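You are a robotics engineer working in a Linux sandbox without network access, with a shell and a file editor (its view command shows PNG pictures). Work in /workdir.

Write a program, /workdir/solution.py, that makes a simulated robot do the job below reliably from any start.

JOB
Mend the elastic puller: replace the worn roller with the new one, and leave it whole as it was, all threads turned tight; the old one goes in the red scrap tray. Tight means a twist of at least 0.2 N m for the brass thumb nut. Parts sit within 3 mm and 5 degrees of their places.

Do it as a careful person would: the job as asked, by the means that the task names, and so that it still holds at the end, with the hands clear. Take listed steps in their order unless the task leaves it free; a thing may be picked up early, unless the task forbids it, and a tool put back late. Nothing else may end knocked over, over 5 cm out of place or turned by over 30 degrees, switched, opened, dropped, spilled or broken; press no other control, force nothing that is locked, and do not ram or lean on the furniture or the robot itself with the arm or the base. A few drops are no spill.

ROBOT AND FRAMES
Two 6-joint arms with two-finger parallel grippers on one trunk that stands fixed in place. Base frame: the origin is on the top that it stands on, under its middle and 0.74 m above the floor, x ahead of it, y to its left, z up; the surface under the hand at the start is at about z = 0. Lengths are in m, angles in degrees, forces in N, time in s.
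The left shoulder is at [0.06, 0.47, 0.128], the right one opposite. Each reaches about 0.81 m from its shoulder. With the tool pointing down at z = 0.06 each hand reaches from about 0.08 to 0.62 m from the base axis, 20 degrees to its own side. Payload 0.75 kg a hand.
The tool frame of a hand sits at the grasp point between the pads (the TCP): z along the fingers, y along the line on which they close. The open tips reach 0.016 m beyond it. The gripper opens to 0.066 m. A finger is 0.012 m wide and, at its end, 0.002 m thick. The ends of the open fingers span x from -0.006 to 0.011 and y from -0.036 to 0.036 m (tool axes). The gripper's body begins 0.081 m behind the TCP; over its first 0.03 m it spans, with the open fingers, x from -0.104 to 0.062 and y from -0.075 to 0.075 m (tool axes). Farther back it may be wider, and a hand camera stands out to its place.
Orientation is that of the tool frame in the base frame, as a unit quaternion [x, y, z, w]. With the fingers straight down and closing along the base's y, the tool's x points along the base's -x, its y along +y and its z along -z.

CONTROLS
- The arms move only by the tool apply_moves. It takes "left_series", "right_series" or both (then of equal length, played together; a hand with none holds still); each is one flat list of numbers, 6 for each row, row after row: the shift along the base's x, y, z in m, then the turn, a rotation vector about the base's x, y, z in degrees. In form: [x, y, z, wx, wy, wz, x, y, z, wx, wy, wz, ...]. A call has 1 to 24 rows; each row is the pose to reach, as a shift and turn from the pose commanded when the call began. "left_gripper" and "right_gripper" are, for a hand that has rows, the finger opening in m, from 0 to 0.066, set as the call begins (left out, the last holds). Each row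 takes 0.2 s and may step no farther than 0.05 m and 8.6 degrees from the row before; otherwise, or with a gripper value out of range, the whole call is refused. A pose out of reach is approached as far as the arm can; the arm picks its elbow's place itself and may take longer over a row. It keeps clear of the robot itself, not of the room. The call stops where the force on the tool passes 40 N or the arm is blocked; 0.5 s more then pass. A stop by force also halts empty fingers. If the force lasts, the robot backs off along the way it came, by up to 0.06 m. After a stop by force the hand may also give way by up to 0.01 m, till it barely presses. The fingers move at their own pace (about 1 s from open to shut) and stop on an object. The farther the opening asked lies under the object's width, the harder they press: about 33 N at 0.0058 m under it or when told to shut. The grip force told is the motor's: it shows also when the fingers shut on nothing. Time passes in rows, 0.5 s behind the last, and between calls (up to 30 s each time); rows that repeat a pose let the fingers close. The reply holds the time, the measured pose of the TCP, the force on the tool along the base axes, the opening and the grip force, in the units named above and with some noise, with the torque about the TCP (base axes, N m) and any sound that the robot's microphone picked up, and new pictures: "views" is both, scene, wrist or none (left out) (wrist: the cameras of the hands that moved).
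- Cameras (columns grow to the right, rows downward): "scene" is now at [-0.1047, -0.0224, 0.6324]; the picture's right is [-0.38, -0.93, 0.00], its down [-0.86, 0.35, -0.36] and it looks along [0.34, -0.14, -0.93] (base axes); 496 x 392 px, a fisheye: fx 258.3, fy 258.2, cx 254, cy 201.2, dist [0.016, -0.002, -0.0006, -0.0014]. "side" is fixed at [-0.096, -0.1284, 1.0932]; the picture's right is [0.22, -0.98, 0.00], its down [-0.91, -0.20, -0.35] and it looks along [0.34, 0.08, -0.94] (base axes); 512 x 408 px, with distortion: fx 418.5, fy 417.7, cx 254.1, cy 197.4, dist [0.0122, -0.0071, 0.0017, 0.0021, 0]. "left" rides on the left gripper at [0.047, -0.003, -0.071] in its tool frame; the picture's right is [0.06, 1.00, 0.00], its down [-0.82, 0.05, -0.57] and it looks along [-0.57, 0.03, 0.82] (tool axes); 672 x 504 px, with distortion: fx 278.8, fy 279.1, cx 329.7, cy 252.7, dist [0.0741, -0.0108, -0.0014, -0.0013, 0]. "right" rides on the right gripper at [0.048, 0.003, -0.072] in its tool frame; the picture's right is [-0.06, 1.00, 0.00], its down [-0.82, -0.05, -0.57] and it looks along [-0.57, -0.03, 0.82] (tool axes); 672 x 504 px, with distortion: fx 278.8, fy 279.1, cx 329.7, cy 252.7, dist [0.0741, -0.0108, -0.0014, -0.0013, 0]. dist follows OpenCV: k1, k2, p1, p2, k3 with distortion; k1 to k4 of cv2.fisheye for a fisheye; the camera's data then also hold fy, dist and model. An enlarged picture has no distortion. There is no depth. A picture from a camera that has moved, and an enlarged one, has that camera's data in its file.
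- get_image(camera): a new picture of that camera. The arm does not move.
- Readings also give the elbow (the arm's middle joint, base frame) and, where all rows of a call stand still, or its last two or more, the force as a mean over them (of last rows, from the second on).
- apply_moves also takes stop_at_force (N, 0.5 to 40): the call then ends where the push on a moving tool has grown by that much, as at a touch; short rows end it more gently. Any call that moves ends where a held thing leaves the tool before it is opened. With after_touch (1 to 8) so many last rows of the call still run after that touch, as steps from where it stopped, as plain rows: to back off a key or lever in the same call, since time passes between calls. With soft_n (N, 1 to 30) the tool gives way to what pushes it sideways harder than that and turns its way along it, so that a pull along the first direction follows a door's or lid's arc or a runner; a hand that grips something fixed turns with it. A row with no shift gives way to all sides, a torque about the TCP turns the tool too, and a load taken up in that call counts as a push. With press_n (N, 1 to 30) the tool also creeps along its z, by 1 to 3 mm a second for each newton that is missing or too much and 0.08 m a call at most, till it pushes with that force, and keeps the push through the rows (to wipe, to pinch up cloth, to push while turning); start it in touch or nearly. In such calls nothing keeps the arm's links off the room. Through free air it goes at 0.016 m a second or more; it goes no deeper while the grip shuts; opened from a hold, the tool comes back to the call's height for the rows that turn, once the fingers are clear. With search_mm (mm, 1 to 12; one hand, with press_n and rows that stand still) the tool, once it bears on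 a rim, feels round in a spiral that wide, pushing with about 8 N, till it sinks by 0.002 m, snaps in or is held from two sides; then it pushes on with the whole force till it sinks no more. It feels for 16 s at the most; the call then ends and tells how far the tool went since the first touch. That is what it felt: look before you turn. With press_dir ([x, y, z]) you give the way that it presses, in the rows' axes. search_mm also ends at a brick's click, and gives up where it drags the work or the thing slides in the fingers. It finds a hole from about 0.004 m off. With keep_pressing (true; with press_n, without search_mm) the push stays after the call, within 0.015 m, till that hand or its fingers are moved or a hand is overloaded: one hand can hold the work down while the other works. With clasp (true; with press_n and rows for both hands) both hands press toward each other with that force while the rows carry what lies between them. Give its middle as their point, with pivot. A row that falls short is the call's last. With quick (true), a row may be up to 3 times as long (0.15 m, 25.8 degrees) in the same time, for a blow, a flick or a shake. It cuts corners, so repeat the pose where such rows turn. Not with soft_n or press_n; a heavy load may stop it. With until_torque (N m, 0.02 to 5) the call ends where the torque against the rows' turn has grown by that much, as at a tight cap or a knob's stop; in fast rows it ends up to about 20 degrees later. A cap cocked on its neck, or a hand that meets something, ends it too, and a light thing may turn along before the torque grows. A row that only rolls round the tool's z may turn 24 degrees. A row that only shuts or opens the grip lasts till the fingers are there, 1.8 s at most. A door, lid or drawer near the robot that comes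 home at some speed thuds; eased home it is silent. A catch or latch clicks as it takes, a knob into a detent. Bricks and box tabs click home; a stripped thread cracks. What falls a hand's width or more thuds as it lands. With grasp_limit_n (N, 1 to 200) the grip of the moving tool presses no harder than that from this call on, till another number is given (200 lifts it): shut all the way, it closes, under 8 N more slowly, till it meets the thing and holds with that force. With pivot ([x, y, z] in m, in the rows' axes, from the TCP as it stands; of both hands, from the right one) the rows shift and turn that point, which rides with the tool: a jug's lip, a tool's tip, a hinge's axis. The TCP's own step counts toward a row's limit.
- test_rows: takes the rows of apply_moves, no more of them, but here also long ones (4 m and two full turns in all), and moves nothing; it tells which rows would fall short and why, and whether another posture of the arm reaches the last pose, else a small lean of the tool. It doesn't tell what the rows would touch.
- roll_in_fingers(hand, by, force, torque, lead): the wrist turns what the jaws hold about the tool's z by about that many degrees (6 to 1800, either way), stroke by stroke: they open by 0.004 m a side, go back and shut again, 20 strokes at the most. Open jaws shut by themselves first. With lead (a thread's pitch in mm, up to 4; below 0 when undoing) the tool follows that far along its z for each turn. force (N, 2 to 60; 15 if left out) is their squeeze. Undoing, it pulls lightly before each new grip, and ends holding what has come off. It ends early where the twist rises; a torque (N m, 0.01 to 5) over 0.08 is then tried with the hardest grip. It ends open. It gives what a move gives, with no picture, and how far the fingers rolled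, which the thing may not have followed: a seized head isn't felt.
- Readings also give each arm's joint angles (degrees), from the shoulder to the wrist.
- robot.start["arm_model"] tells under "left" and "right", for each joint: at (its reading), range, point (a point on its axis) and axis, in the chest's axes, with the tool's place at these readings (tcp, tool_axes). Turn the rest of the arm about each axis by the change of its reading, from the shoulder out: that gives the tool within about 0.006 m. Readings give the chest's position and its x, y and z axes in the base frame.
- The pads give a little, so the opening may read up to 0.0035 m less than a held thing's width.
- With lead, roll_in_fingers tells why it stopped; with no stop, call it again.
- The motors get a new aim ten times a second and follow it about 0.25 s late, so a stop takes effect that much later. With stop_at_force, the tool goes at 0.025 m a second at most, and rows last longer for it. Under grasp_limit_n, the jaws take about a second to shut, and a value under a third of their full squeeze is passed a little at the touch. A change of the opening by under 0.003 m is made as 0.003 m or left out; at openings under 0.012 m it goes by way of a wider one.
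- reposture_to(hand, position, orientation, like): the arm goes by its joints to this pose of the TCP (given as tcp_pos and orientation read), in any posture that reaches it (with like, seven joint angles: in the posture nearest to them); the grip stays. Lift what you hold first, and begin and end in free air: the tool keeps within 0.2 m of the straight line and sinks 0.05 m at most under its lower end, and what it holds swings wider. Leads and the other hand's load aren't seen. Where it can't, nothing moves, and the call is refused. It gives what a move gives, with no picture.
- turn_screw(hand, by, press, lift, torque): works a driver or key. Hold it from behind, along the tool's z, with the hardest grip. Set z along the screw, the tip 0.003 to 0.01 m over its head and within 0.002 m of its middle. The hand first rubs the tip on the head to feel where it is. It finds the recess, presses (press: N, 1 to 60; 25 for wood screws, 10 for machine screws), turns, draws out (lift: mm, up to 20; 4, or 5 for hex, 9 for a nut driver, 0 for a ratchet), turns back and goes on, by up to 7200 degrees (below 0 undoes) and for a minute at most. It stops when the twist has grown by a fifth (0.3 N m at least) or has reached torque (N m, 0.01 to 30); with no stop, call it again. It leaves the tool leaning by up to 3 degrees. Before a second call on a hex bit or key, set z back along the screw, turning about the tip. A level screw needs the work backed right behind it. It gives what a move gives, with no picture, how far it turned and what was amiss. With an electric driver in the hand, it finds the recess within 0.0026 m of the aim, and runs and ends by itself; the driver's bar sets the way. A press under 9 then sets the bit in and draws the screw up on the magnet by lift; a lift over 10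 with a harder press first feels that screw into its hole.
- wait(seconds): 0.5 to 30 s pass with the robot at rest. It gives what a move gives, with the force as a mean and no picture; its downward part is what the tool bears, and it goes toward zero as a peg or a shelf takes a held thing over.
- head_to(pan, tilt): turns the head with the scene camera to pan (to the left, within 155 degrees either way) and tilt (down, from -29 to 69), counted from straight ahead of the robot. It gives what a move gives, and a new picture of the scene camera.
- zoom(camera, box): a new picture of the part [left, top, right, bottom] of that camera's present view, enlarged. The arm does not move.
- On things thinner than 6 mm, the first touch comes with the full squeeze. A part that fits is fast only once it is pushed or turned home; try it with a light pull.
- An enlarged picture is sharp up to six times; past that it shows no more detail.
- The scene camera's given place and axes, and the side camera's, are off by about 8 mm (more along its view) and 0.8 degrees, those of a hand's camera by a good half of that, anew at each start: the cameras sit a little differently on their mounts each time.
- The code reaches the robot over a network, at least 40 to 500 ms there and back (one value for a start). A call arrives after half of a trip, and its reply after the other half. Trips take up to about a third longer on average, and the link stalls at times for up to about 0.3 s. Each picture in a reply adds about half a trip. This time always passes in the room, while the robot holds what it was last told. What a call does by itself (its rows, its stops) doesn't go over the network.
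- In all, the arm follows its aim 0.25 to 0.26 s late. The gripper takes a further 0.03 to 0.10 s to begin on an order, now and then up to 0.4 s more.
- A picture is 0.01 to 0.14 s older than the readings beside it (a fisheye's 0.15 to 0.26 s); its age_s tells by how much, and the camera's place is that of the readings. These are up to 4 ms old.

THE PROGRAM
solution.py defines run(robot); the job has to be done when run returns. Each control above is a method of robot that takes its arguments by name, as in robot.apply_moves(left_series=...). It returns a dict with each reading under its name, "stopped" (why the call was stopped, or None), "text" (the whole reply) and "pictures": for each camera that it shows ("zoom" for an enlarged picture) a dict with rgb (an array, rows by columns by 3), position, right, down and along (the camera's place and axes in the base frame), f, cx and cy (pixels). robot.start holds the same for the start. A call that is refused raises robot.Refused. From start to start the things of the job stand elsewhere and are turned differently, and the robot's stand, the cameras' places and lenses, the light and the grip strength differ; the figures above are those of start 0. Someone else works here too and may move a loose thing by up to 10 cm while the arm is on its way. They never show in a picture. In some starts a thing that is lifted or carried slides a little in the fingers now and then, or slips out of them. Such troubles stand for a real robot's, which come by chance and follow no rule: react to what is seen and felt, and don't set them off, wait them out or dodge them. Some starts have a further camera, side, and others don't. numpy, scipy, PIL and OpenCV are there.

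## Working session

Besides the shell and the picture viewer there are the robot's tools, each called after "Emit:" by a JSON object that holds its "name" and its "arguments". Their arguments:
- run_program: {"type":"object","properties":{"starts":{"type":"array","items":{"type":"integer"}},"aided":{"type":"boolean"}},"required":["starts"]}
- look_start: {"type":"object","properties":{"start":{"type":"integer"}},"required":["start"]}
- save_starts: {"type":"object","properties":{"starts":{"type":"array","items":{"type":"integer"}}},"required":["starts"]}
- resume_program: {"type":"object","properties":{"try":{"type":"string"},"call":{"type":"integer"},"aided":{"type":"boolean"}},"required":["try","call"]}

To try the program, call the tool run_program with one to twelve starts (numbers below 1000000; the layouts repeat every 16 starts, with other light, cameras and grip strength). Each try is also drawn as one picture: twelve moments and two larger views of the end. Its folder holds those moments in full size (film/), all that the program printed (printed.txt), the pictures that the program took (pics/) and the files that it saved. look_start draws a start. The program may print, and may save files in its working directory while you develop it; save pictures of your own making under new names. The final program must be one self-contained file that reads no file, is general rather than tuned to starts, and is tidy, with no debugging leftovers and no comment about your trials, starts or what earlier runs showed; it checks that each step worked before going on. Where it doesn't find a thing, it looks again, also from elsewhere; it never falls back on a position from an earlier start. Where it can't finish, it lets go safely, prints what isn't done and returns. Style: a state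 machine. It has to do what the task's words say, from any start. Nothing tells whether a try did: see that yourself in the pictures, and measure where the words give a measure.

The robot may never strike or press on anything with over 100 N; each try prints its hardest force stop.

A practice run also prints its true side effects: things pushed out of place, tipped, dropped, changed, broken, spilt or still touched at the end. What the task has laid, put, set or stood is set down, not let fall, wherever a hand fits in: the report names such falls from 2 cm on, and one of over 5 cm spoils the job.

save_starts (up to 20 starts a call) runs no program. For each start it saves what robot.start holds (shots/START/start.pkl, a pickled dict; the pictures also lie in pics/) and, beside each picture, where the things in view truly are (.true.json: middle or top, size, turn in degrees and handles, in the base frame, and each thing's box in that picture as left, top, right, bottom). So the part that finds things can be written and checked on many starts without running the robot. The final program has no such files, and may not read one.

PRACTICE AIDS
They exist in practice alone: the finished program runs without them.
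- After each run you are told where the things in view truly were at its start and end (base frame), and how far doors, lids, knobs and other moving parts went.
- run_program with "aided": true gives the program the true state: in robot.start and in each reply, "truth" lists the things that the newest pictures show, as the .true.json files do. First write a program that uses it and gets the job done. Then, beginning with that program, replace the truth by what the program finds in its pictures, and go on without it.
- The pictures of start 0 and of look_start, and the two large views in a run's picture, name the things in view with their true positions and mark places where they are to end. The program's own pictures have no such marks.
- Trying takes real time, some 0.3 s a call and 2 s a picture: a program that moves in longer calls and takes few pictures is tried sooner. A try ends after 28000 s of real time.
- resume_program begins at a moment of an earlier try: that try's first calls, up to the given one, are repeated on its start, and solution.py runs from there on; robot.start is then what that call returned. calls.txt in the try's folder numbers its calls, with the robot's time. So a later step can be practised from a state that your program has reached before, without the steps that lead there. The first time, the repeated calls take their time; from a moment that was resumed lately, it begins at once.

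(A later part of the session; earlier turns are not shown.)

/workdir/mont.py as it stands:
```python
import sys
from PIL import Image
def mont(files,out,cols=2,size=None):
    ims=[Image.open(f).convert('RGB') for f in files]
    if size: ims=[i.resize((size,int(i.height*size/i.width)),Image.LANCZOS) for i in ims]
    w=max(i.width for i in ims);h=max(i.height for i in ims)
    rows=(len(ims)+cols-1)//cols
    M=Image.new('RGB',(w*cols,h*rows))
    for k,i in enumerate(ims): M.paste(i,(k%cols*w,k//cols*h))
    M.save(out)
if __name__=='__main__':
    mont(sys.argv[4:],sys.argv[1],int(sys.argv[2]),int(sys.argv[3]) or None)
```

View /tmp/m.png

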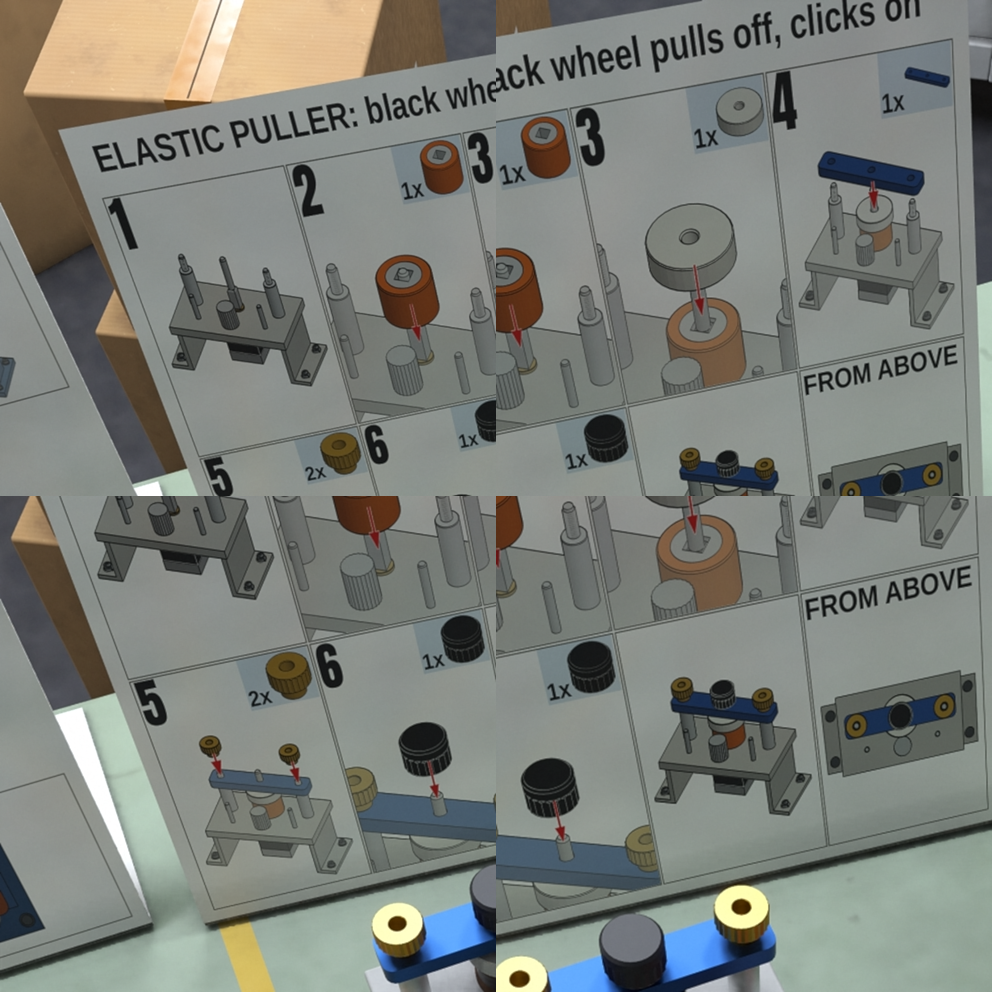

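View /tmp/m2.png

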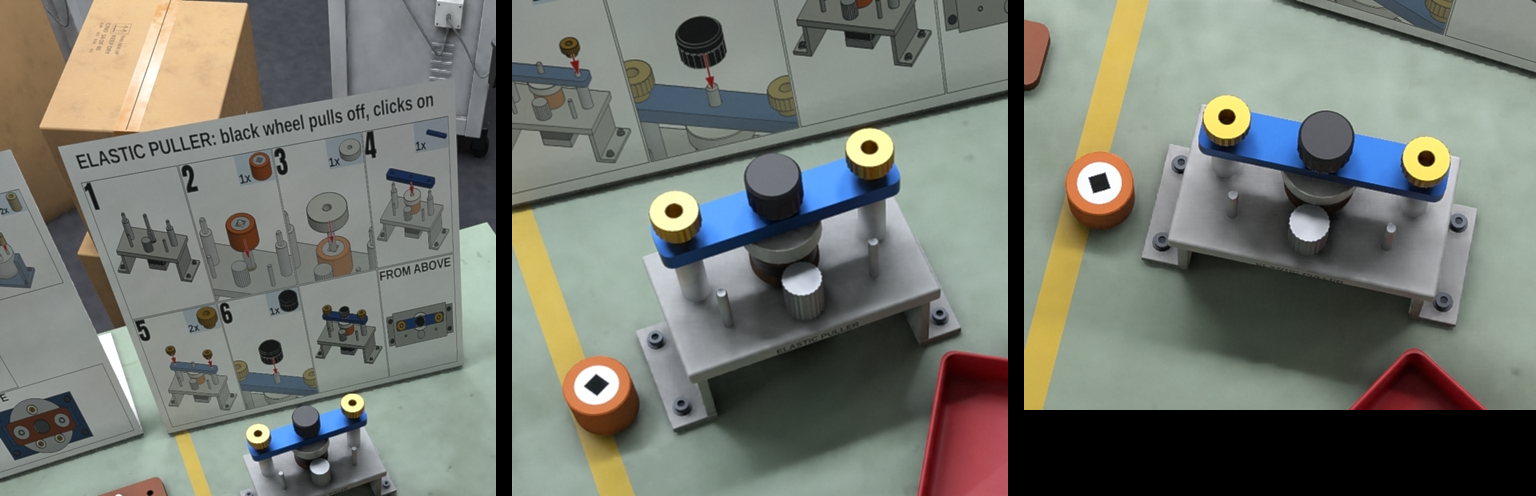

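```bash
cd /workdir; cat > solution.py <<'E'
import numpy as np, pickle
from PIL import Image
from scipy.spatial.transform import Rotation as Ro
DOWN=np.diag([-1.,1,-1])
def run(robot):
    st={'p':np.array(robot.start['right_tcp_pos']),'R':Ro.from_quat(robot.start['right_orientation']).as_matrix()}
    def go(p,R,**kw):
        d=np.array(p)-st['p']; w=Ro.from_matrix(R@st['R'].T).as_rotvec(degrees=True)
        n=int(max(1,np.ceil(np.linalg.norm(d)/0.03),np.ceil(np.linalg.norm(w)/8)))
        rows=[]
        for i in range(1,n+1): rows+=list(d*i/n)+list(w*i/n)
        r=robot.apply_moves(right_series=[float(x) for x in rows],**kw)
        st['p']=np.array(p);st['R']=R
        e=np.array(r['right_tcp_pos'])-p
        er=Ro.from_matrix(Ro.from_quat(r['right_orientation']).as_matrix()@R.T).as_rotvec(degrees=True)
        print('go',np.round(p,4),'err',np.round(e*1000,1),np.round(er,2),'F',r['right_ft_force'],r['right_torque'],r['clock'])
        return r
    def z(cam,box,name):
        r=robot.zoom(camera=cam,box=box)
        p=r['pictures']['zoom']
        print(name,{k:(v if k!='rgb' else v.shape) for k,v in p.items()})
        Image.fromarray(p['rgb']).save(name+'.png')
    r=go([0.295,-0.11,0.22],DOWN,views='both')
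    print(r['text']);print(r.keys());print(r['truth'])
    r=go([0.295,-0.11,0.17],DOWN,views='both')
    z('right',[180,60,480,285],'a')
    for i in range(6): go([0.295+0.001*(i+1),-0.11,0.17],DOWN)
    for i in range(12): go([0.301-0.001*(i+1),-0.11,0.17],DOWN)
    for i in range(6): go([0.289,-0.11+0.001*(i+1),0.17],DOWN)
    for i in range(12): go([0.289,-0.104-0.001*(i+1),0.17],DOWN)
    for i in range(8): go([0.289,-0.116,0.17+0.001*(i+1)],DOWN)
    for i in range(8): go([0.289,-0.116,0.178-0.001*(i+1)],DOWN)
    r=go([0.20,-0.11,0.17],DOWN,views='both')
    r=go([0.20,-0.11,0.12],Ro.from_euler('y',-30,degrees=True).as_matrix()@DOWN,views='both')
    z('right',[180,100,480,325],'b')
    z('scene',[160,60,330,230],'c')
E
```

```text
(no output)
```

Emit:
{"name": "run_program", "arguments": {"starts": [0], "aided": true}}

```text
start 0: the program ran to its end; ended at 52 s after 59 calls; force stops 0; side effects: none; picture: runs/003_start0/film.png
truly, at the start (base frame, m): new roller middle [0.282, 0.016, 0.013], turned 30.0 degrees; side flange middle [0.295, -0.11, 0.098], turned -90.0 degrees; bearing bridge middle [0.295, -0.11, 0.111], turned -90.0 degrees; brass thumb nut middle [0.295, -0.056, 0.125], turned -90.0 degrees; brass thumb nut middle [0.295, -0.164, 0.125], turned -90.0 degrees; hand wheel middle [0.295, -0.11, 0.128], turned -90.0 degrees; worn roller middle [0.295, -0.11, 0.079], turned -90.0 degrees; red scrap tray top [0.156, -0.19, 0.004], turned 148.0 degrees; cartridge heater middle [0.308, 0.425, 0.03], turned -90.0 degrees; cartridge heater middle [0.272, 0.425, 0.03], turned -90.0 degrees; cartridge heater middle [0.236, 0.425, 0.03], turned -90.0 degrees; cup die leaflet middle [0.554, 0.285, 0.133], turned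 -90.0 degrees; elastic puller leaflet middle [0.519, -0.174, 0.133], turned -96.0 degrees; scrap tray middle [0.156, -0.19, 0.015], turned 148.0 degrees; ceramic spacer middle [0.285, 0.16, 0.014], turned -90.0 degrees; ceramic spacer middle [0.23, 0.16, 0.014], turned -90.0 degrees
truly, at the end (base frame, m): new roller middle [0.282, 0.016, 0.013], turned 30.0 degrees; side flange middle [0.295, -0.11, 0.098], turned -90.0 degrees; bearing bridge middle [0.295, -0.11, 0.111], turned -90.0 degrees; brass thumb nut middle [0.295, -0.056, 0.125], turned -90.0 degrees; brass thumb nut middle [0.295, -0.164, 0.125], turned -90.0 degrees; hand wheel middle [0.295, -0.11, 0.128], turned -90.0 degrees; worn roller middle [0.295, -0.11, 0.079], turned -90.0 degrees; red scrap tray top [0.156, -0.19, 0.004], turned 148.0 degrees; scrap tray middle [0.156, -0.19, 0.015], turned 148.0 degrees; steel thumb nut middle [0.23, 0.1, 0.012], turned -90.0 degrees; steel thumb nut middle [0.285, 0.1, 0.012], turned -90.0 degrees; cartridge heater middle [0.308, 0.425, 0.03], turned -90.0 degrees; cartridge heater middle [0.272, 0.425, 0.03], turned -90.0 degrees; ceramic spacer middle [0.23, 0.16, 0.014], turned -90.0 degrees; cartridge heater middle [0.236, 0.425, 0.03], turned -90.0 degrees; ceramic spacer middle [0.285, 0.16, 0.014], turned -90.0 degrees
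  1.  -8.4] [-1.26  0.23  0.11] F [3.8, 6.8, -0.8] [0.08, -0.01, -0.09] 35.3
go [ 0.289 -0.116  0.172] err [-1.8  0.7 -8.8] [-1.26  0.34  0.11] F [2.9, 5.1, -1.3] [0.11, -0.06, -0.09] 36.1
go [ 0.289 -0.116  0.173] err [-2.   0.2 -9.6] [-1.38  0.34  0.11] F [1.0, 4.2, -2.3] [0.1, -0.06, -0.04] 36.9
go [ 0.289 -0.116  0.174] err [ -2.3  -0.6 -10.3] [-1.6   0.34  0.11] F [-0.4, 1.3, -3.5] [0.08, -0.02, -0.08] 37.8
go [ 0.289 -0.116  0.175] err [ -2.4  -1.1 -11. ] [-1.72  0.46  0.11] F [-0.2, 1.9, -4.9] [0.14, -0.07, -0.11] 38.6
go [ 0.289 -0.116  0.176] err [ -2.   -0.7 -10.3] [-1.72  0.46  0.11] F [-0.4, -0.1, -3.8] [0.09, -0.05, -0.09] 39.5
go [ 0.289 -0.116  0.177] err [ -2.1  -0.7 -10.3] [-1.6   0.34  0.11] F [-0.2, -0.1, -5.0] [0.06, -0.06, -0.06] 40.3
go [ 0.289 -0.116  0.178] err [-1.9 -0.6 -9.9] [-1.6   0.34  0.11] F [-0.7, 0.2, -5.0] [0.12, -0.03, -0.1] 41.1
go [ 0.289 -0.116  0.177] err [-1.5  0.  -8.7] [-1.38  0.34  0.11] F [3.0, 5.2, -1.2] [-0.06, 0.09, -0.07] 42.0
go [ 0.289 -0.116  0.176] err [-1.2  0.3 -7.6] [-1.26  0.23  0.11] F [0.4, 3.5, -0.3] [-0.06, 0.1, -0.04] 42.8
go [ 0.289 -0.116  0.175] err [-0.8  1.1 -6.5] [-1.15  0.11  0.11] F [2.7, 6.6, -0.3] [-0.06, 0.08, -0.07] 43.6
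go [ 0.289 -0.116  0.174] err [-0.6  1.4 -5.5] [-1.03  0.11  0.11] F [2.0, 4.6, 0.9] [-0.04, 0.05, -0.06] 44.5
go [ 0.289 -0.116  0.173] err [-0.3  1.3 -5. ] [-1.03  0.    0.11] F [4.3, 7.4, 2.5] [-0.08, 0.06, -0.08] 45.3
go [ 0.289 -0.116  0.172] err [-0.3  1.3 -4.4] [-0.92  0.    0.11] F [5.1, 7.6, 1.5] [-0.07, 0.06, -0.05] 46.4
go [ 0.289 -0.116  0.171] err [-0.5  1.3 -4.4] [-0.92  0.    0.11] F [4.9, 7.3, 2.3] [-0.05, 0.08, -0.1] 47.2
go [ 0.289 -0.116  0.17 ] err [-0.5  1.1 -4.1] [-0.92  0.    0.11] F [4.3, 6.0, 2.5] [-0.08, 0.09, -0.06] 48.0
go [ 0.2  -0.11  0.17] err [-0.9 -0.1 -5.1] [-1.15 -0.11  0.46] F [3.2, 9.0, 2.2] [-0.05, 0.03, 0.09] 49.3
go [ 0.2  -0.11  0.12] err [-0.6 -1.8  3.3] [-0.52 -0.16 -0.26] F [0.7, 0.5, 2.9] [-0.12, 0.07, 0.02] 50.9
b {'position': array([ 0.1235, -0.1088,  0.1599]), 'right': array([0.0513, 0.9985, 0.0213]), 'down': array([ 0.4105, -0.0405,  0.9109]), 'along': array([ 0.9104, -0.0379, -0.412 ]), 'f': 637.4, 'cx': 334.6, 'cy': 340.9, 'age_s': 0.047, 'rgb': (506, 672, 3)}
c {'position': array([-0.1047, -0.0224,  0.6324]), 'right': array([-0.3756, -0.9268,  0.    ]), 'down': array([-0.8638,  0.3501, -0.3624]), 'along': array([ 0.3358, -0.1361, -0.932 ]), 'f': 652.6, 'cx': 276.1, 'cy': 417.2, 'age_s': 0.197, 'rgb': (496, 496, 3)}
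```

```bash
cd /workdir/runs/003_start0; head -c 3200 printed.txt; echo; grep '^go' printed.txt | head -42 | cut -c1-110; ls pics; python3 ../../mont.py /tmp/m.png 2 0 pics/001_right.png pics/002_right.png a.png b.png
```

```text
go [ 0.295 -0.11   0.22 ] err [-0.5 -3.3 -3.1] [-0.92  0.11  0.34] F [-4.7, -8.0, -3.3] [-0.02, 0.1, 0.1] 2.6
clock: 2.6
left_tcp_pos: [0.3967, 0.4699, 0.2801]
left_orientation: [0.0, 1.0, 0.001, -0.009]
left_ft_force: [0.9, 0.3, 0.0]
left_torque: [-0.07, 0.02, 0.0]
left_width: 0.066
left_finger_force: 0.1
left_joint angles: [0.1, -2.9, 0.0, 83.5, -0.1, 100.5, 0.0]
left_elbow: [0.1039, 0.47, 0.4311]
right_tcp_pos: [0.2945, -0.1133, 0.2169]
right_orientation: [-0.003, 1.0, -0.008, -0.001]
right_ft_force: [-4.7, -8.0, -3.3]
right_torque: [-0.02, 0.1, 0.1]
right_width: 0.066
right_finger_force: 0.1
right_joint angles: [56.9, 13.9, 0.0, 73.8, -0.4, 93.1, 56.5]
right_elbow: [0.1309, -0.3609, 0.4051]
right joints allow a turn about the tool's z of: [110.0, -230.0]
chest position: [-0.0, 0.0, 0.128]
chest axes: [[1.0, 0.0, 0.0], [0.0, 1.0, 0.0], [0.0, 0.0, 1.0]]
head pan, tilt: [-22.1, 68.8]
dict_keys(['stopped', 'text', 'clock', 'left_tcp_pos', 'left_orientation', 'left_ft_force', 'left_torque', 'left_width', 'left_finger_force', 'left_joint angles', 'left_elbow', 'right_tcp_pos', 'right_orientation', 'right_ft_force', 'right_torque', 'right_width', 'right_finger_force', 'right_joint angles', 'right_elbow', "right joints allow a turn about the tool's z of", 'chest position', 'chest axes', 'head pan, tilt', 'truth', 'pictures'])
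[{'name': 'new roller', 'centre': [0.282, 0.016, 0.013], 'size': [0.04, 0.04, 0.026], 'yaw': 30.0, 'tilt': 0, 'foot_top_z': [0.0, 0.026]}, {'name': 'side flange', 'centre': [0.295, -0.11, 0.098], 'size': [0.046, 0.044, 0.012], 'yaw': -90.0, 'tilt': 0, 'foot_top_z': [0.092, 0.104]}, {'name': 'bearing bridge', 'centre': [0.295, -0.11, 0.111], 'size': [0.136, 0.026, 0.01], 'yaw': -90.0, 'tilt': 0, 'foot_top_z': [0.106, 0.116]}, {'name': 'brass thumb nut', 'centre': [0.295, -0.056, 0.125], 'size': [0.026, 0.025, 0.018], 'yaw': -90.0, 'tilt': 0, 'foot_top_z': [0.116, 0.134]}, {'name': 'brass thumb nut', 'centre': [0.295, -0.164, 0.125], 'size': [0.026, 0.025, 0.018], 'yaw': -90.0, 'tilt': 0, 'foot_top_z': [0.116, 0.134]}, {'name': 'hand wheel', 'centre': [0.295, -0.11, 0.128], 'size': [0.03, 0.03, 0.018], 'yaw': -90.0, 'tilt': 0, 'foot_top_z': [0.119, 0.137]}, {'name': 'worn roller', 'centre': [0.295, -0.11, 0.079], 'size': [0.04, 0.04, 0.026], 'yaw': -90.0, 'tilt': 0, 'foot_top_z': [0.066, 0.092]}, {'name': 'red scrap tray', 'top': [0.156, -0.19, 0.004], 'size': [0.104, 0.084], 'yaw': 148.0}, {'name': 'elastic puller leaflet', 'centre': [0.519, -0.174, 0.133], 'size': [0.42, 0.193, 0.265], 'yaw': -96.0, 'tilt': 0, 'foot_top_z': [0.0, 0.265]}, {'name': 'scrap tray', 'centre': [0.156, -0.19, 0.015], 'size': [0.11, 0.09, 0.03], 'yaw': 148.0, 'tilt': 0, 'foot_top_z': [0.0, 0.03]}, {'name': 'cartridge heater', 'centre': [0.308, 0.425, 0.03], 'size': [0.017, 0.017, 0.055], 'yaw': -90.0, 'tilt': 0, 'foot_top_z': [0.002, 0.057]}, {'name': 'cartridge heater', 'centre': [0.272, 0.425, 0.03], 'size': [0.017, 0.017, 0.055], 'yaw': -90.0, 'tilt': 0, 'foot_top_z': [0.002, 0.057]}, {'name': 'steel thumb nut', 'centre': [0.285, 0.1, 0.012], 'size': [0.026, 0.025, 0.024], 'yaw': -90.0, 'tilt':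 0, 'foot_top_z': [0.0, 0.024]}, {'name': 'cartridge 
go [ 0.295 -0.11   0.22 ] err [-0.5 -3.3 -3.1] [-0.92  0.11  0.34] F [-4.7, -8.0, -3.3] [-0.02, 0.1, 0.1] 2.6
go [ 0.295 -0.11   0.17 ] err [ 0.2 -1.8  2.6] [-0.34 -0.34  0.23] F [0.6, 1.2, 2.6] [-0.05, 0.08, 0.11] 3.8
go [ 0.296 -0.11   0.17 ] err [-0.9 -1.5  1.6] [-0.23 -0.34  0.23] F [0.6, 0.2, 3.2] [-0.01, 0.11, 0.06] 5.2
go [ 0.297 -0.11   0.17 ] err [-1.7 -1.4 -0.1] [-0.46 -0.34  0.23] F [-2.4, -2.6, 1.2] [0.01, 0.06, -0.02] 6.0
go [ 0.298 -0.11   0.17 ] err [-2.6 -1.3 -0.5] [-0.46 -0.34  0.23] F [-2.9, -4.1, -0.1] [0.11, 0.01, -0.06] 6.
go [ 0.299 -0.11   0.17 ] err [-3.4 -1.2 -2.2] [-0.57 -0.11  0.23] F [-5.0, -6.1, -1.8] [0.13, -0.01, -0.05] 7
go [ 0.3  -0.11  0.17] err [-3.5 -1.8 -2.3] [-0.69 -0.11  0.11] F [-5.8, -7.2, -2.4] [0.11, 0.0, -0.08] 8.5
go [ 0.301 -0.11   0.17 ] err [-3.1 -0.9 -2.2] [-0.69 -0.11  0.11] F [-6.1, -7.2, -2.8] [0.11, -0.02, -0.1] 9.
go [ 0.3  -0.11  0.17] err [-1.9 -0.9 -2.2] [-0.69 -0.11  0.11] F [-2.5, -1.4, -1.3] [0.02, 0.0, -0.06] 10.2
go [ 0.299 -0.11   0.17 ] err [-0.9 -0.9 -2.2] [-0.69 -0.11  0.11] F [-0.5, -0.9, 0.2] [0.01, 0.06, -0.01] 11.
go [ 0.298 -0.11   0.17 ] err [ 0.1 -0.8 -2.2] [-0.57 -0.11  0.11] F [1.9, 2.1, 0.5] [-0.05, 0.07, 0.0] 11.8
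go [ 0.297 -0.11   0.17 ] err [ 1.1 -0.8 -2.3] [-0.57 -0.11  0.11] F [2.6, 3.5, 1.4] [-0.07, 0.14, 0.02] 12.7
go [ 0.296 -0.11   0.17 ] err [ 1.5 -1.  -3.4] [-0.69 -0.11  0.11] F [4.7, 4.6, 2.1] [-0.05, 0.08, 0.1] 13.5
go [ 0.295 -0.11   0.17 ] err [ 1.1 -0.7 -4.7] [-0.92  0.    0.23] F [5.3, 5.9, 2.2] [-0.05, 0.08, 0.1] 14.3
go [ 0.294 -0.11   0.17 ] err [ 1.7 -0.9 -5.1] [-0.92  0.11  0.23] F [5.8, 8.0, 1.1] [-0.01, 0.05, 0.11] 15.2
go [ 0.293 -0.11   0.17 ] err [ 0.7 -0.9 -6.2] [-1.15  0.11  0.23] F [6.1, 7.4, 1.5] [-0.05, 0.09, 0.12] 16.0
go [ 0.292 -0.11   0.17 ] err [ 0.3 -0.1 -6. ] [-1.15  0.11  0.23] F [7.3, 8.2, 1.5] [0.07, 0.07, 0.07] 16.8
go [ 0.291 -0.11   0.17 ] err [ 0.6 -0.2 -6.3] [-1.15  0.23  0.23] F [6.6, 8.4, 2.0] [0.0, 0.06, 0.09] 17.7
go [ 0.29 -0.11  0.17] err [ 1.1 -0.5 -7.3] [-1.15  0.23  0.23] F [6.5, 9.0, 2.1] [-0.06, 0.11, 0.09] 18.5
go [ 0.289 -0.11   0.17 ] err [ 1.2 -0.7 -7.6] [-1.15  0.23  0.23] F [7.8, 8.3, 1.2] [-0.04, 0.1, 0.09] 19.4
go [ 0.289 -0.109  0.17 ] err [ 0.2 -1.1 -7.7] [-1.15  0.23  0.23] F [2.4, 2.5, -0.9] [0.12, 0.01, 0.13] 20.2
go [ 0.289 -0.108  0.17 ] err [ 0.  -2.4 -7.6] [-1.26  0.23  0.23] F [-0.8, -2.3, -3.4] [0.1, 0.0, 0.09] 21.0
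go [ 0.289 -0.107  0.17 ] err [-0.1 -3.2 -7.4] [-1.26  0.23  0.23] F [-1.6, -3.6, -1.8] [0.04, 0.09, 0.12] 21.
go [ 0.289 -0.106  0.17 ] err [ 0.4 -3.2 -6.1] [-1.03  0.11  0.23] F [-3.3, -5.7, -2.7] [0.14, -0.03, 0.11] 22
go [ 0.289 -0.105  0.17 ] err [ 0.3 -3.4 -4.3] [-0.92  0.    0.23] F [-3.4, -7.7, -3.5] [0.1, -0.02, 0.15] 23.
go [ 0.289 -0.104  0.17 ] err [-0.9 -3.5 -4.3] [-0.92  0.    0.23] F [-3.4, -5.7, -2.4] [0.03, 0.05, 0.11] 24.
go [ 0.289 -0.105  0.17 ] err [-0.9 -2.4 -4.2] [-0.8  -0.11  0.23] F [-3.0, -6.1, -2.2] [0.06, 0.04, 0.11] 25.
go [ 0.289 -0.106  0.17 ] err [-0.8 -1.3 -4.2] [-0.8  -0.11  0.23] F [0.2, 0.8, 0.0] [-0.05, 0.09, 0.03] 26.0
go [ 0.289 -0.107  0.17 ] err [-0.9 -0.3 -4.2] [-0.8  -0.11  0.23] F [2.0, 3.1, 0.7] [0.03, 0.02, 0.08] 26.9
go [ 0.289 -0.108  0.17 ] err [-0.9  0.6 -4.2] [-0.8  -0.11  0.23] F [5.5, 5.9, 2.0] [-0.01, 0.05, -0.04] 27.7
go [ 0.289 -0.109  0.17 ] err [-0.9  1.1 -5.7] [-1.03  0.    0.23] F [3.3, 7.5, 1.7] [-0.01, 0.09, -0.02] 28.6
go [ 0.289 -0.11   0.17 ] err [-1.4  1.4 -6.9] [-1.15  0.11  0.23] F [4.1, 8.9, 1.2] [-0.07, 0.09, -0.05] 29.4
go [ 0.289 -0.111  0.17 ] err [-1.9  1.5 -7.7] [-1.26  0.23  0.23] F [5.4, 9.1, 2.0] [-0.07, 0.07, -0.06] 30.2
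go [ 0.289 -0.112  0.17 ] err [-1.5  1.7 -7.4] [-1.26  0.23  0.11] F [5.3, 9.1, 1.7] [-0.04, 0.08, -0.12] 31.1
go [ 0.289 -0.113  0.17 ] err [-1.5  2.5 -7.4] [-1.26  0.23  0.11] F [4.6, 9.1, 1.0] [-0.05, 0.06, -0.14] 31.9
go [ 0.289 -0.114  0.17 ] err [-1.7  1.6 -8.1] [-1.26  0.23  0.11] F [4.9, 9.4, 1.5] [-0.03, 0.05, -0.1] 32.8
go [ 0.289 -0.115  0.17 ] err [-1.4  1.4 -7.9] [-1.26  0.23  0.11] F [4.4, 8.9, 0.4] [-0.06, 0.07, -0.1] 33.6
go [ 0.289 -0.116  0.17 ] err [-1.   1.3 -7.5] [-1.26  0.23  0.11] F [4.8, 9.4, 0.8] [-0.09, 0.08, -0.14] 34.4
go [ 0.289 -0.116  0.171] err [-1.2  1.  -8.4] [-1.26  0.23  0.11] F [3.8, 6.8, -0.8] [0.08, -0.01, -0.09] 35.
go [ 0.289 -0.116  0.172] err [-1.8  0.7 -8.8] [-1.26  0.34  0.11] F [2.9, 5.1, -1.3] [0.11, -0.06, -0.09] 36.
go [ 0.289 -0.116  0.173] err [-2.   0.2 -9.6] [-1.38  0.34  0.11] F [1.0, 4.2, -2.3] [0.1, -0.06, -0.04] 36.9
go [ 0.289 -0.116  0.174] err [ -2.3  -0.6 -10.3] [-1.6   0.34  0.11] F [-0.4, 1.3, -3.5] [0.08, -0.02, -0.08]
000_left.json
000_left.png
000_right.json
000_right.png
000_scene.json
000_scene.png
000_side.json
000_side.png
001_right.json
001_right.png
001_scene.json
001_scene.png
002_right.json
002_right.png
002_scene.json
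002_scene.png
003_zoom.json
003_zoom.png
064_right.json
064_right.png
064_scene.json
064_scene.png
065_right.json
065_right.png
065_scene.json
065_scene.png
066_zoom.json
066_zoom.png
067_zoom.json
067_zoom.png
```

View /tmp/m.png

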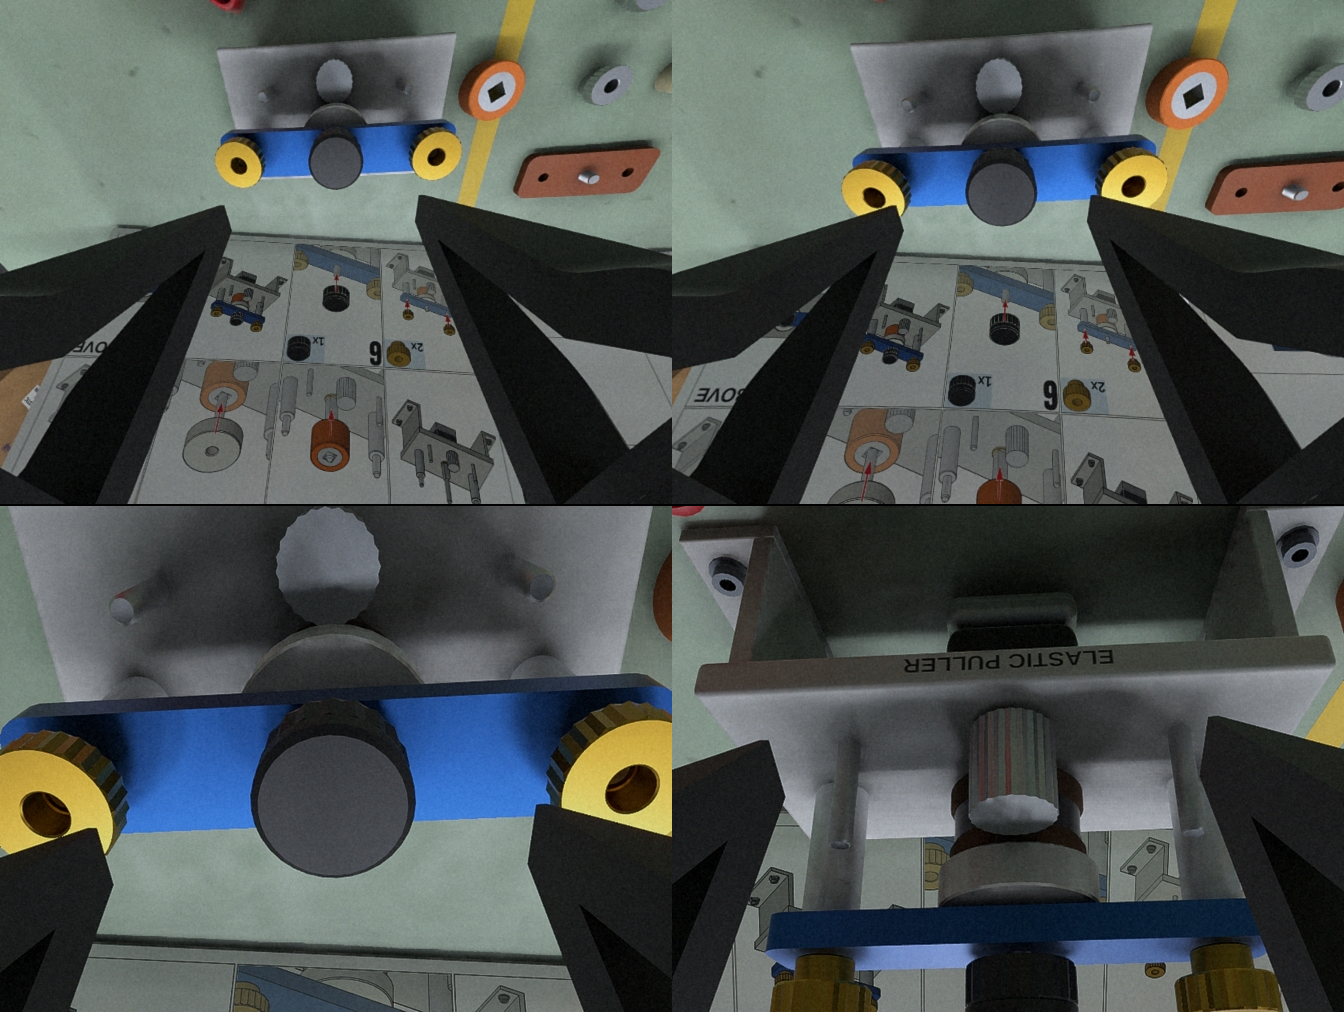

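```bash
cd /workdir; python3 mont.py /tmp/m.png 4 0 $(for i in $(seq 0 15); do echo shots/$i/pics/000_scene.png; done); python3 - <<'E'
import pickle
for s in range(16):
    d=pickle.load(open(f'/workdir/shots/{s}/start.pkl','rb'))
    p=d['pictures']['right']
    print(s,d['right_tcp_pos'],d['chest position'],d['head pan, tilt'],p['f'],p['cx'],p['cy'],p['rgb'].shape,list(d['pictures']),d['arm_model']['right']['point'][1])
E
```

```text
0 [0.3491, -0.3913, 0.2865] [-0.0, 0.0, 0.128] [-22.1, 68.8] 278.8 329.7 252.7 (504, 672, 3) ['scene', 'right', 'left', 'side'] [0.06, -0.47, 0.0]
1 [0.2828, -0.2133, 0.3151] [-0.0, 0.0, 0.1281] [-10.2, 68.8] 278.8 329.7 252.7 (504, 672, 3) ['scene', 'right', 'left', 'side'] [0.06, -0.47, 0.0]
2 [0.3068, -0.2854, 0.3327] [0.0002, -0.0, 0.128] [-18.7, 56.2] 278.8 329.7 252.7 (504, 672, 3) ['scene', 'right', 'left', 'side'] [0.06, -0.47, 0.0]
3 [0.3685, -0.4655, 0.2864] [-0.0, -0.0002, 0.128] [-7.8, 62.0] 278.8 329.7 252.7 (504, 672, 3) ['scene', 'right', 'left', 'side'] [0.06, -0.47, 0.0]
4 [0.3267, -0.3464, 0.3308] [0.0001, 0.0001, 0.1281] [-12.9, 59.7] 278.8 329.7 252.7 (504, 672, 3) ['scene', 'right', 'left', 'side'] [0.06, -0.47, 0.0]
5 [0.2801, -0.3117, 0.3426] [0.0, -0.0, 0.1282] [-22.0, 68.8] 278.8 329.7 252.7 (504, 672, 3) ['scene', 'right', 'left', 'side'] [0.06, -0.47, 0.0]
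6 [0.2971, -0.2952, 0.3502] [0.0001, -0.0001, 0.1281] [-16.6, 61.4] 278.8 329.7 252.7 (504, 672, 3) ['scene', 'right', 'left', 'side'] [0.06, -0.47, 0.0]
7 [0.2855, -0.3799, 0.3535] [0.0001, -0.0001, 0.128] [-45.5, 48.7] 278.8 329.7 252.7 (504, 672, 3) ['scene', 'right', 'left', 'side'] [0.06, -0.47, 0.0]
8 [0.3212, -0.3921, 0.3436] [-0.0001, 0.0, 0.128] [-19.1, 68.8] 278.8 329.7 252.7 (504, 672, 3) ['scene', 'right', 'left', 'side'] [0.06, -0.47, 0.0]
9 [0.3601, -0.3662, 0.2865] [0.0, 0.0, 0.1278] [-25.6, 39.9] 278.8 329.7 252.7 (504, 672, 3) ['scene', 'right', 'left', 'side'] [0.06, -0.47, 0.0]
10 [0.2771, -0.3142, 0.3335] [-0.0001, 0.0, 0.1282] [-1.6, 68.8] 278.8 329.7 252.7 (504, 672, 3) ['scene', 'right', 'left', 'side'] [0.06, -0.47, 0.0]
11 [0.2553, -0.3893, 0.3833] [0.0, 0.0001, 0.1281] [-24.0, 68.8] 278.8 329.7 252.7 (504, 672, 3) ['scene', 'right', 'left', 'side'] [0.06, -0.47, 0.0]
12 [0.2811, -0.3103, 0.3293] [-0.0001, -0.0, 0.1278] [-49.2, 53.2] 278.8 329.7 252.7 (504, 672, 3) ['scene', 'right', 'left', 'side'] [0.06, -0.47, 0.0]
13 [0.3077, -0.3236, 0.2863] [-0.0, -0.0001, 0.1281] [-5.4, 68.8] 278.8 329.7 252.7 (504, 672, 3) ['scene', 'right', 'left', 'side'] [0.06, -0.47, 0.0]
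14 [0.2878, -0.3755, 0.34] [-0.0, -0.0001, 0.128] [11.8, 44.4] 278.8 329.7 252.7 (504, 672, 3) ['scene', 'right', 'left', 'side'] [0.06, -0.47, 0.0]
15 [0.3664, -0.3081, 0.2853] [-0.0, 0.0, 0.1279] [-33.5, 68.8] 278.8 329.7 252.7 (504, 672, 3) ['scene', 'right', 'left', 'side'] [0.06, -0.47, 0.0]
```

View /tmp/m.png

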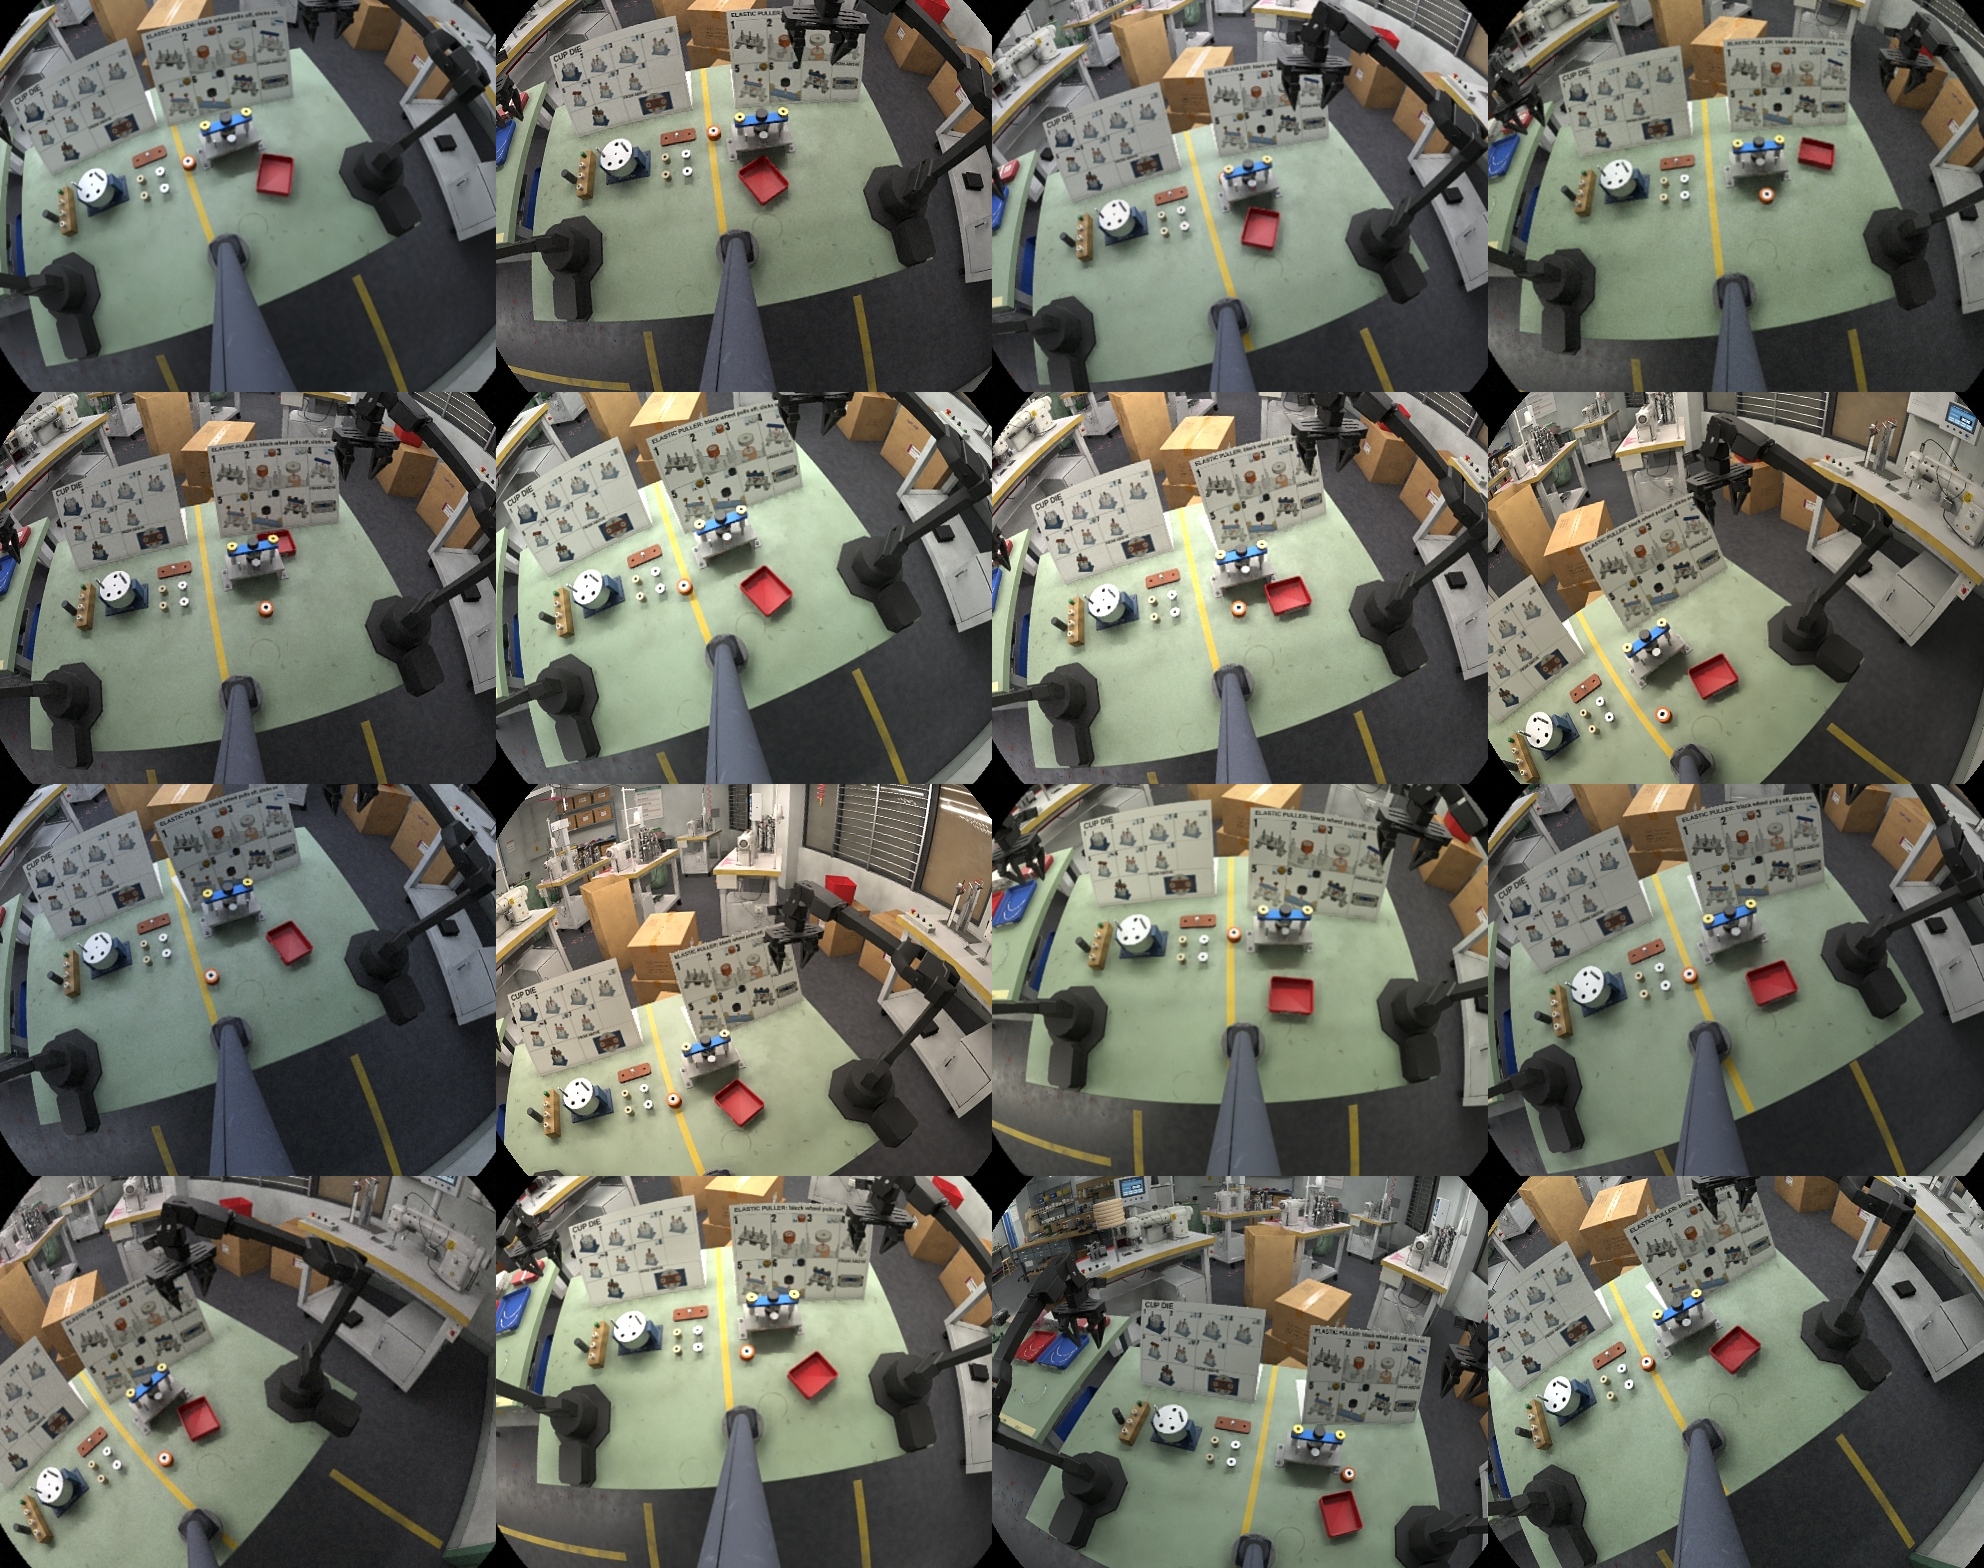

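```bash
mkdir -p /workdir/dev; cd /workdir
cat > dev/kin0.py <<'E'
import numpy as np, pickle
from scipy.spatial.transform import Rotation as Ro
DOWN=np.diag([-1.,1,-1])
def rot(v): return Ro.from_rotvec(np.asarray(v,float)).as_matrix()
def log(R): return Ro.from_matrix(R).as_rotvec()
def Rz(a): return rot([0,0,np.radians(a)])
class Kin:
    def __init__(s,start):
        m=start['arm_model']['right']; s.ix=[0,1,3,4,5,6]
        s.at=np.radians(np.array(m['at'])[s.ix]); c=np.array(start['chest position'])
        s.pt=np.array(m['point'])[s.ix]+c; s.ax=np.array(m['axis'])[s.ix]; s.ax/=np.linalg.norm(s.ax,axis=1)[:,None]
        s.p=np.array(m['tcp'])+c; s.R=Ro.from_matrix(np.array(m['tool_axes']).T).as_matrix()
    def fk(s,q):
        R=np.eye(3);t=np.zeros(3);A=[];P=[]
        for i in range(6):
            A.append(R@s.ax[i]);P.append(R@s.pt[i]+t)
            Q=rot(s.ax[i]*(q[i]-s.at[i])); t=t+R@(s.pt[i]-Q@s.pt[i]); R=R@Q
        p=R@s.p+t;A=np.array(A);P=np.array(P)
        return p,R@s.R,np.vstack([np.cross(A,p-P).T,A.T])
    def ik(s,p,R,q):
        q=np.array(q,float)
        for _ in range(30):
            p0,R0,J=s.fk(q); e=np.r_[p-p0,log(R@R0.T)]
            d=np.linalg.solve(J,e); q+=d/max(1,np.abs(d).max()/0.4)
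            if np.abs(e).max()<1e-7: break
        return q
    def q(s,r): return np.radians(np.array(r['right_joint angles'])[s.ix])
class Dev:
    def __init__(s,robot):
        s.robot=robot; s.k=Kin(robot.start); s.r=robot.start
        s.p=np.array(s.r['right_tcp_pos']); s.R=Ro.from_quat(s.r['right_orientation']).as_matrix(); s.log=[]
    def rows(s,poses,tag='',**kw):
        for i in range(0,len(poses),24):
            ch=poses[i:i+24]
            rows=[float(x) for p,R in ch for x in np.r_[p-s.p,np.degrees(log(R@s.R.T))]]
            k=dict(kw)
            if i+24<len(poses): k.pop('views',None)
            s.r=s.robot.apply_moves(right_series=rows,**k); s.p,s.R=ch[-1]
            if s.r['stopped']: print('STOP',s.r['stopped'])
        s.log.append((tag,s.p,s.R,s.r)); return s.r
    def path(s,p,R,step=0.03):
        p=np.array(p,float);d=p-s.p;w=log(R@s.R.T)
        n=int(max(1,np.ceil(np.linalg.norm(d)/step),np.ceil(np.degrees(np.linalg.norm(w))/8)))
        return [(s.p+d*i/n,rot(w*i/n)@s.R) for i in range(1,n+1)]
    def go(s,p,R,tag='',step=0.03,**kw): return s.rows(s.path(p,R,step),tag,**kw)
    def save(s): pickle.dump((s.robot.start,s.log),open('log.pkl','wb'))
E
cat dev/kin0.py - > solution.py <<'E'
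def run(robot):
    a=Dev(robot)
    a.go([0.295,-0.11,0.3],DOWN); a.go([0.295,-0.11,0.2],DOWN)
    q0=a.k.ik(a.p,a.R,a.k.q(a.r))
    for j in range(6):
        for d in [0.3,0.6,0.9,1.2,1.5,2,1.7,1.4,1.1,0.8,0.4,0,-0.5,-1,-2,-1.7,-1.4,-1.1,-0.8,-0.4,0]:
            q=q0.copy();q[j]+=np.radians(d)
            a.rows([a.k.fk(q)[:2]],tag=f'j{j}')
    a.save()
E
```

```text
(no output)
```

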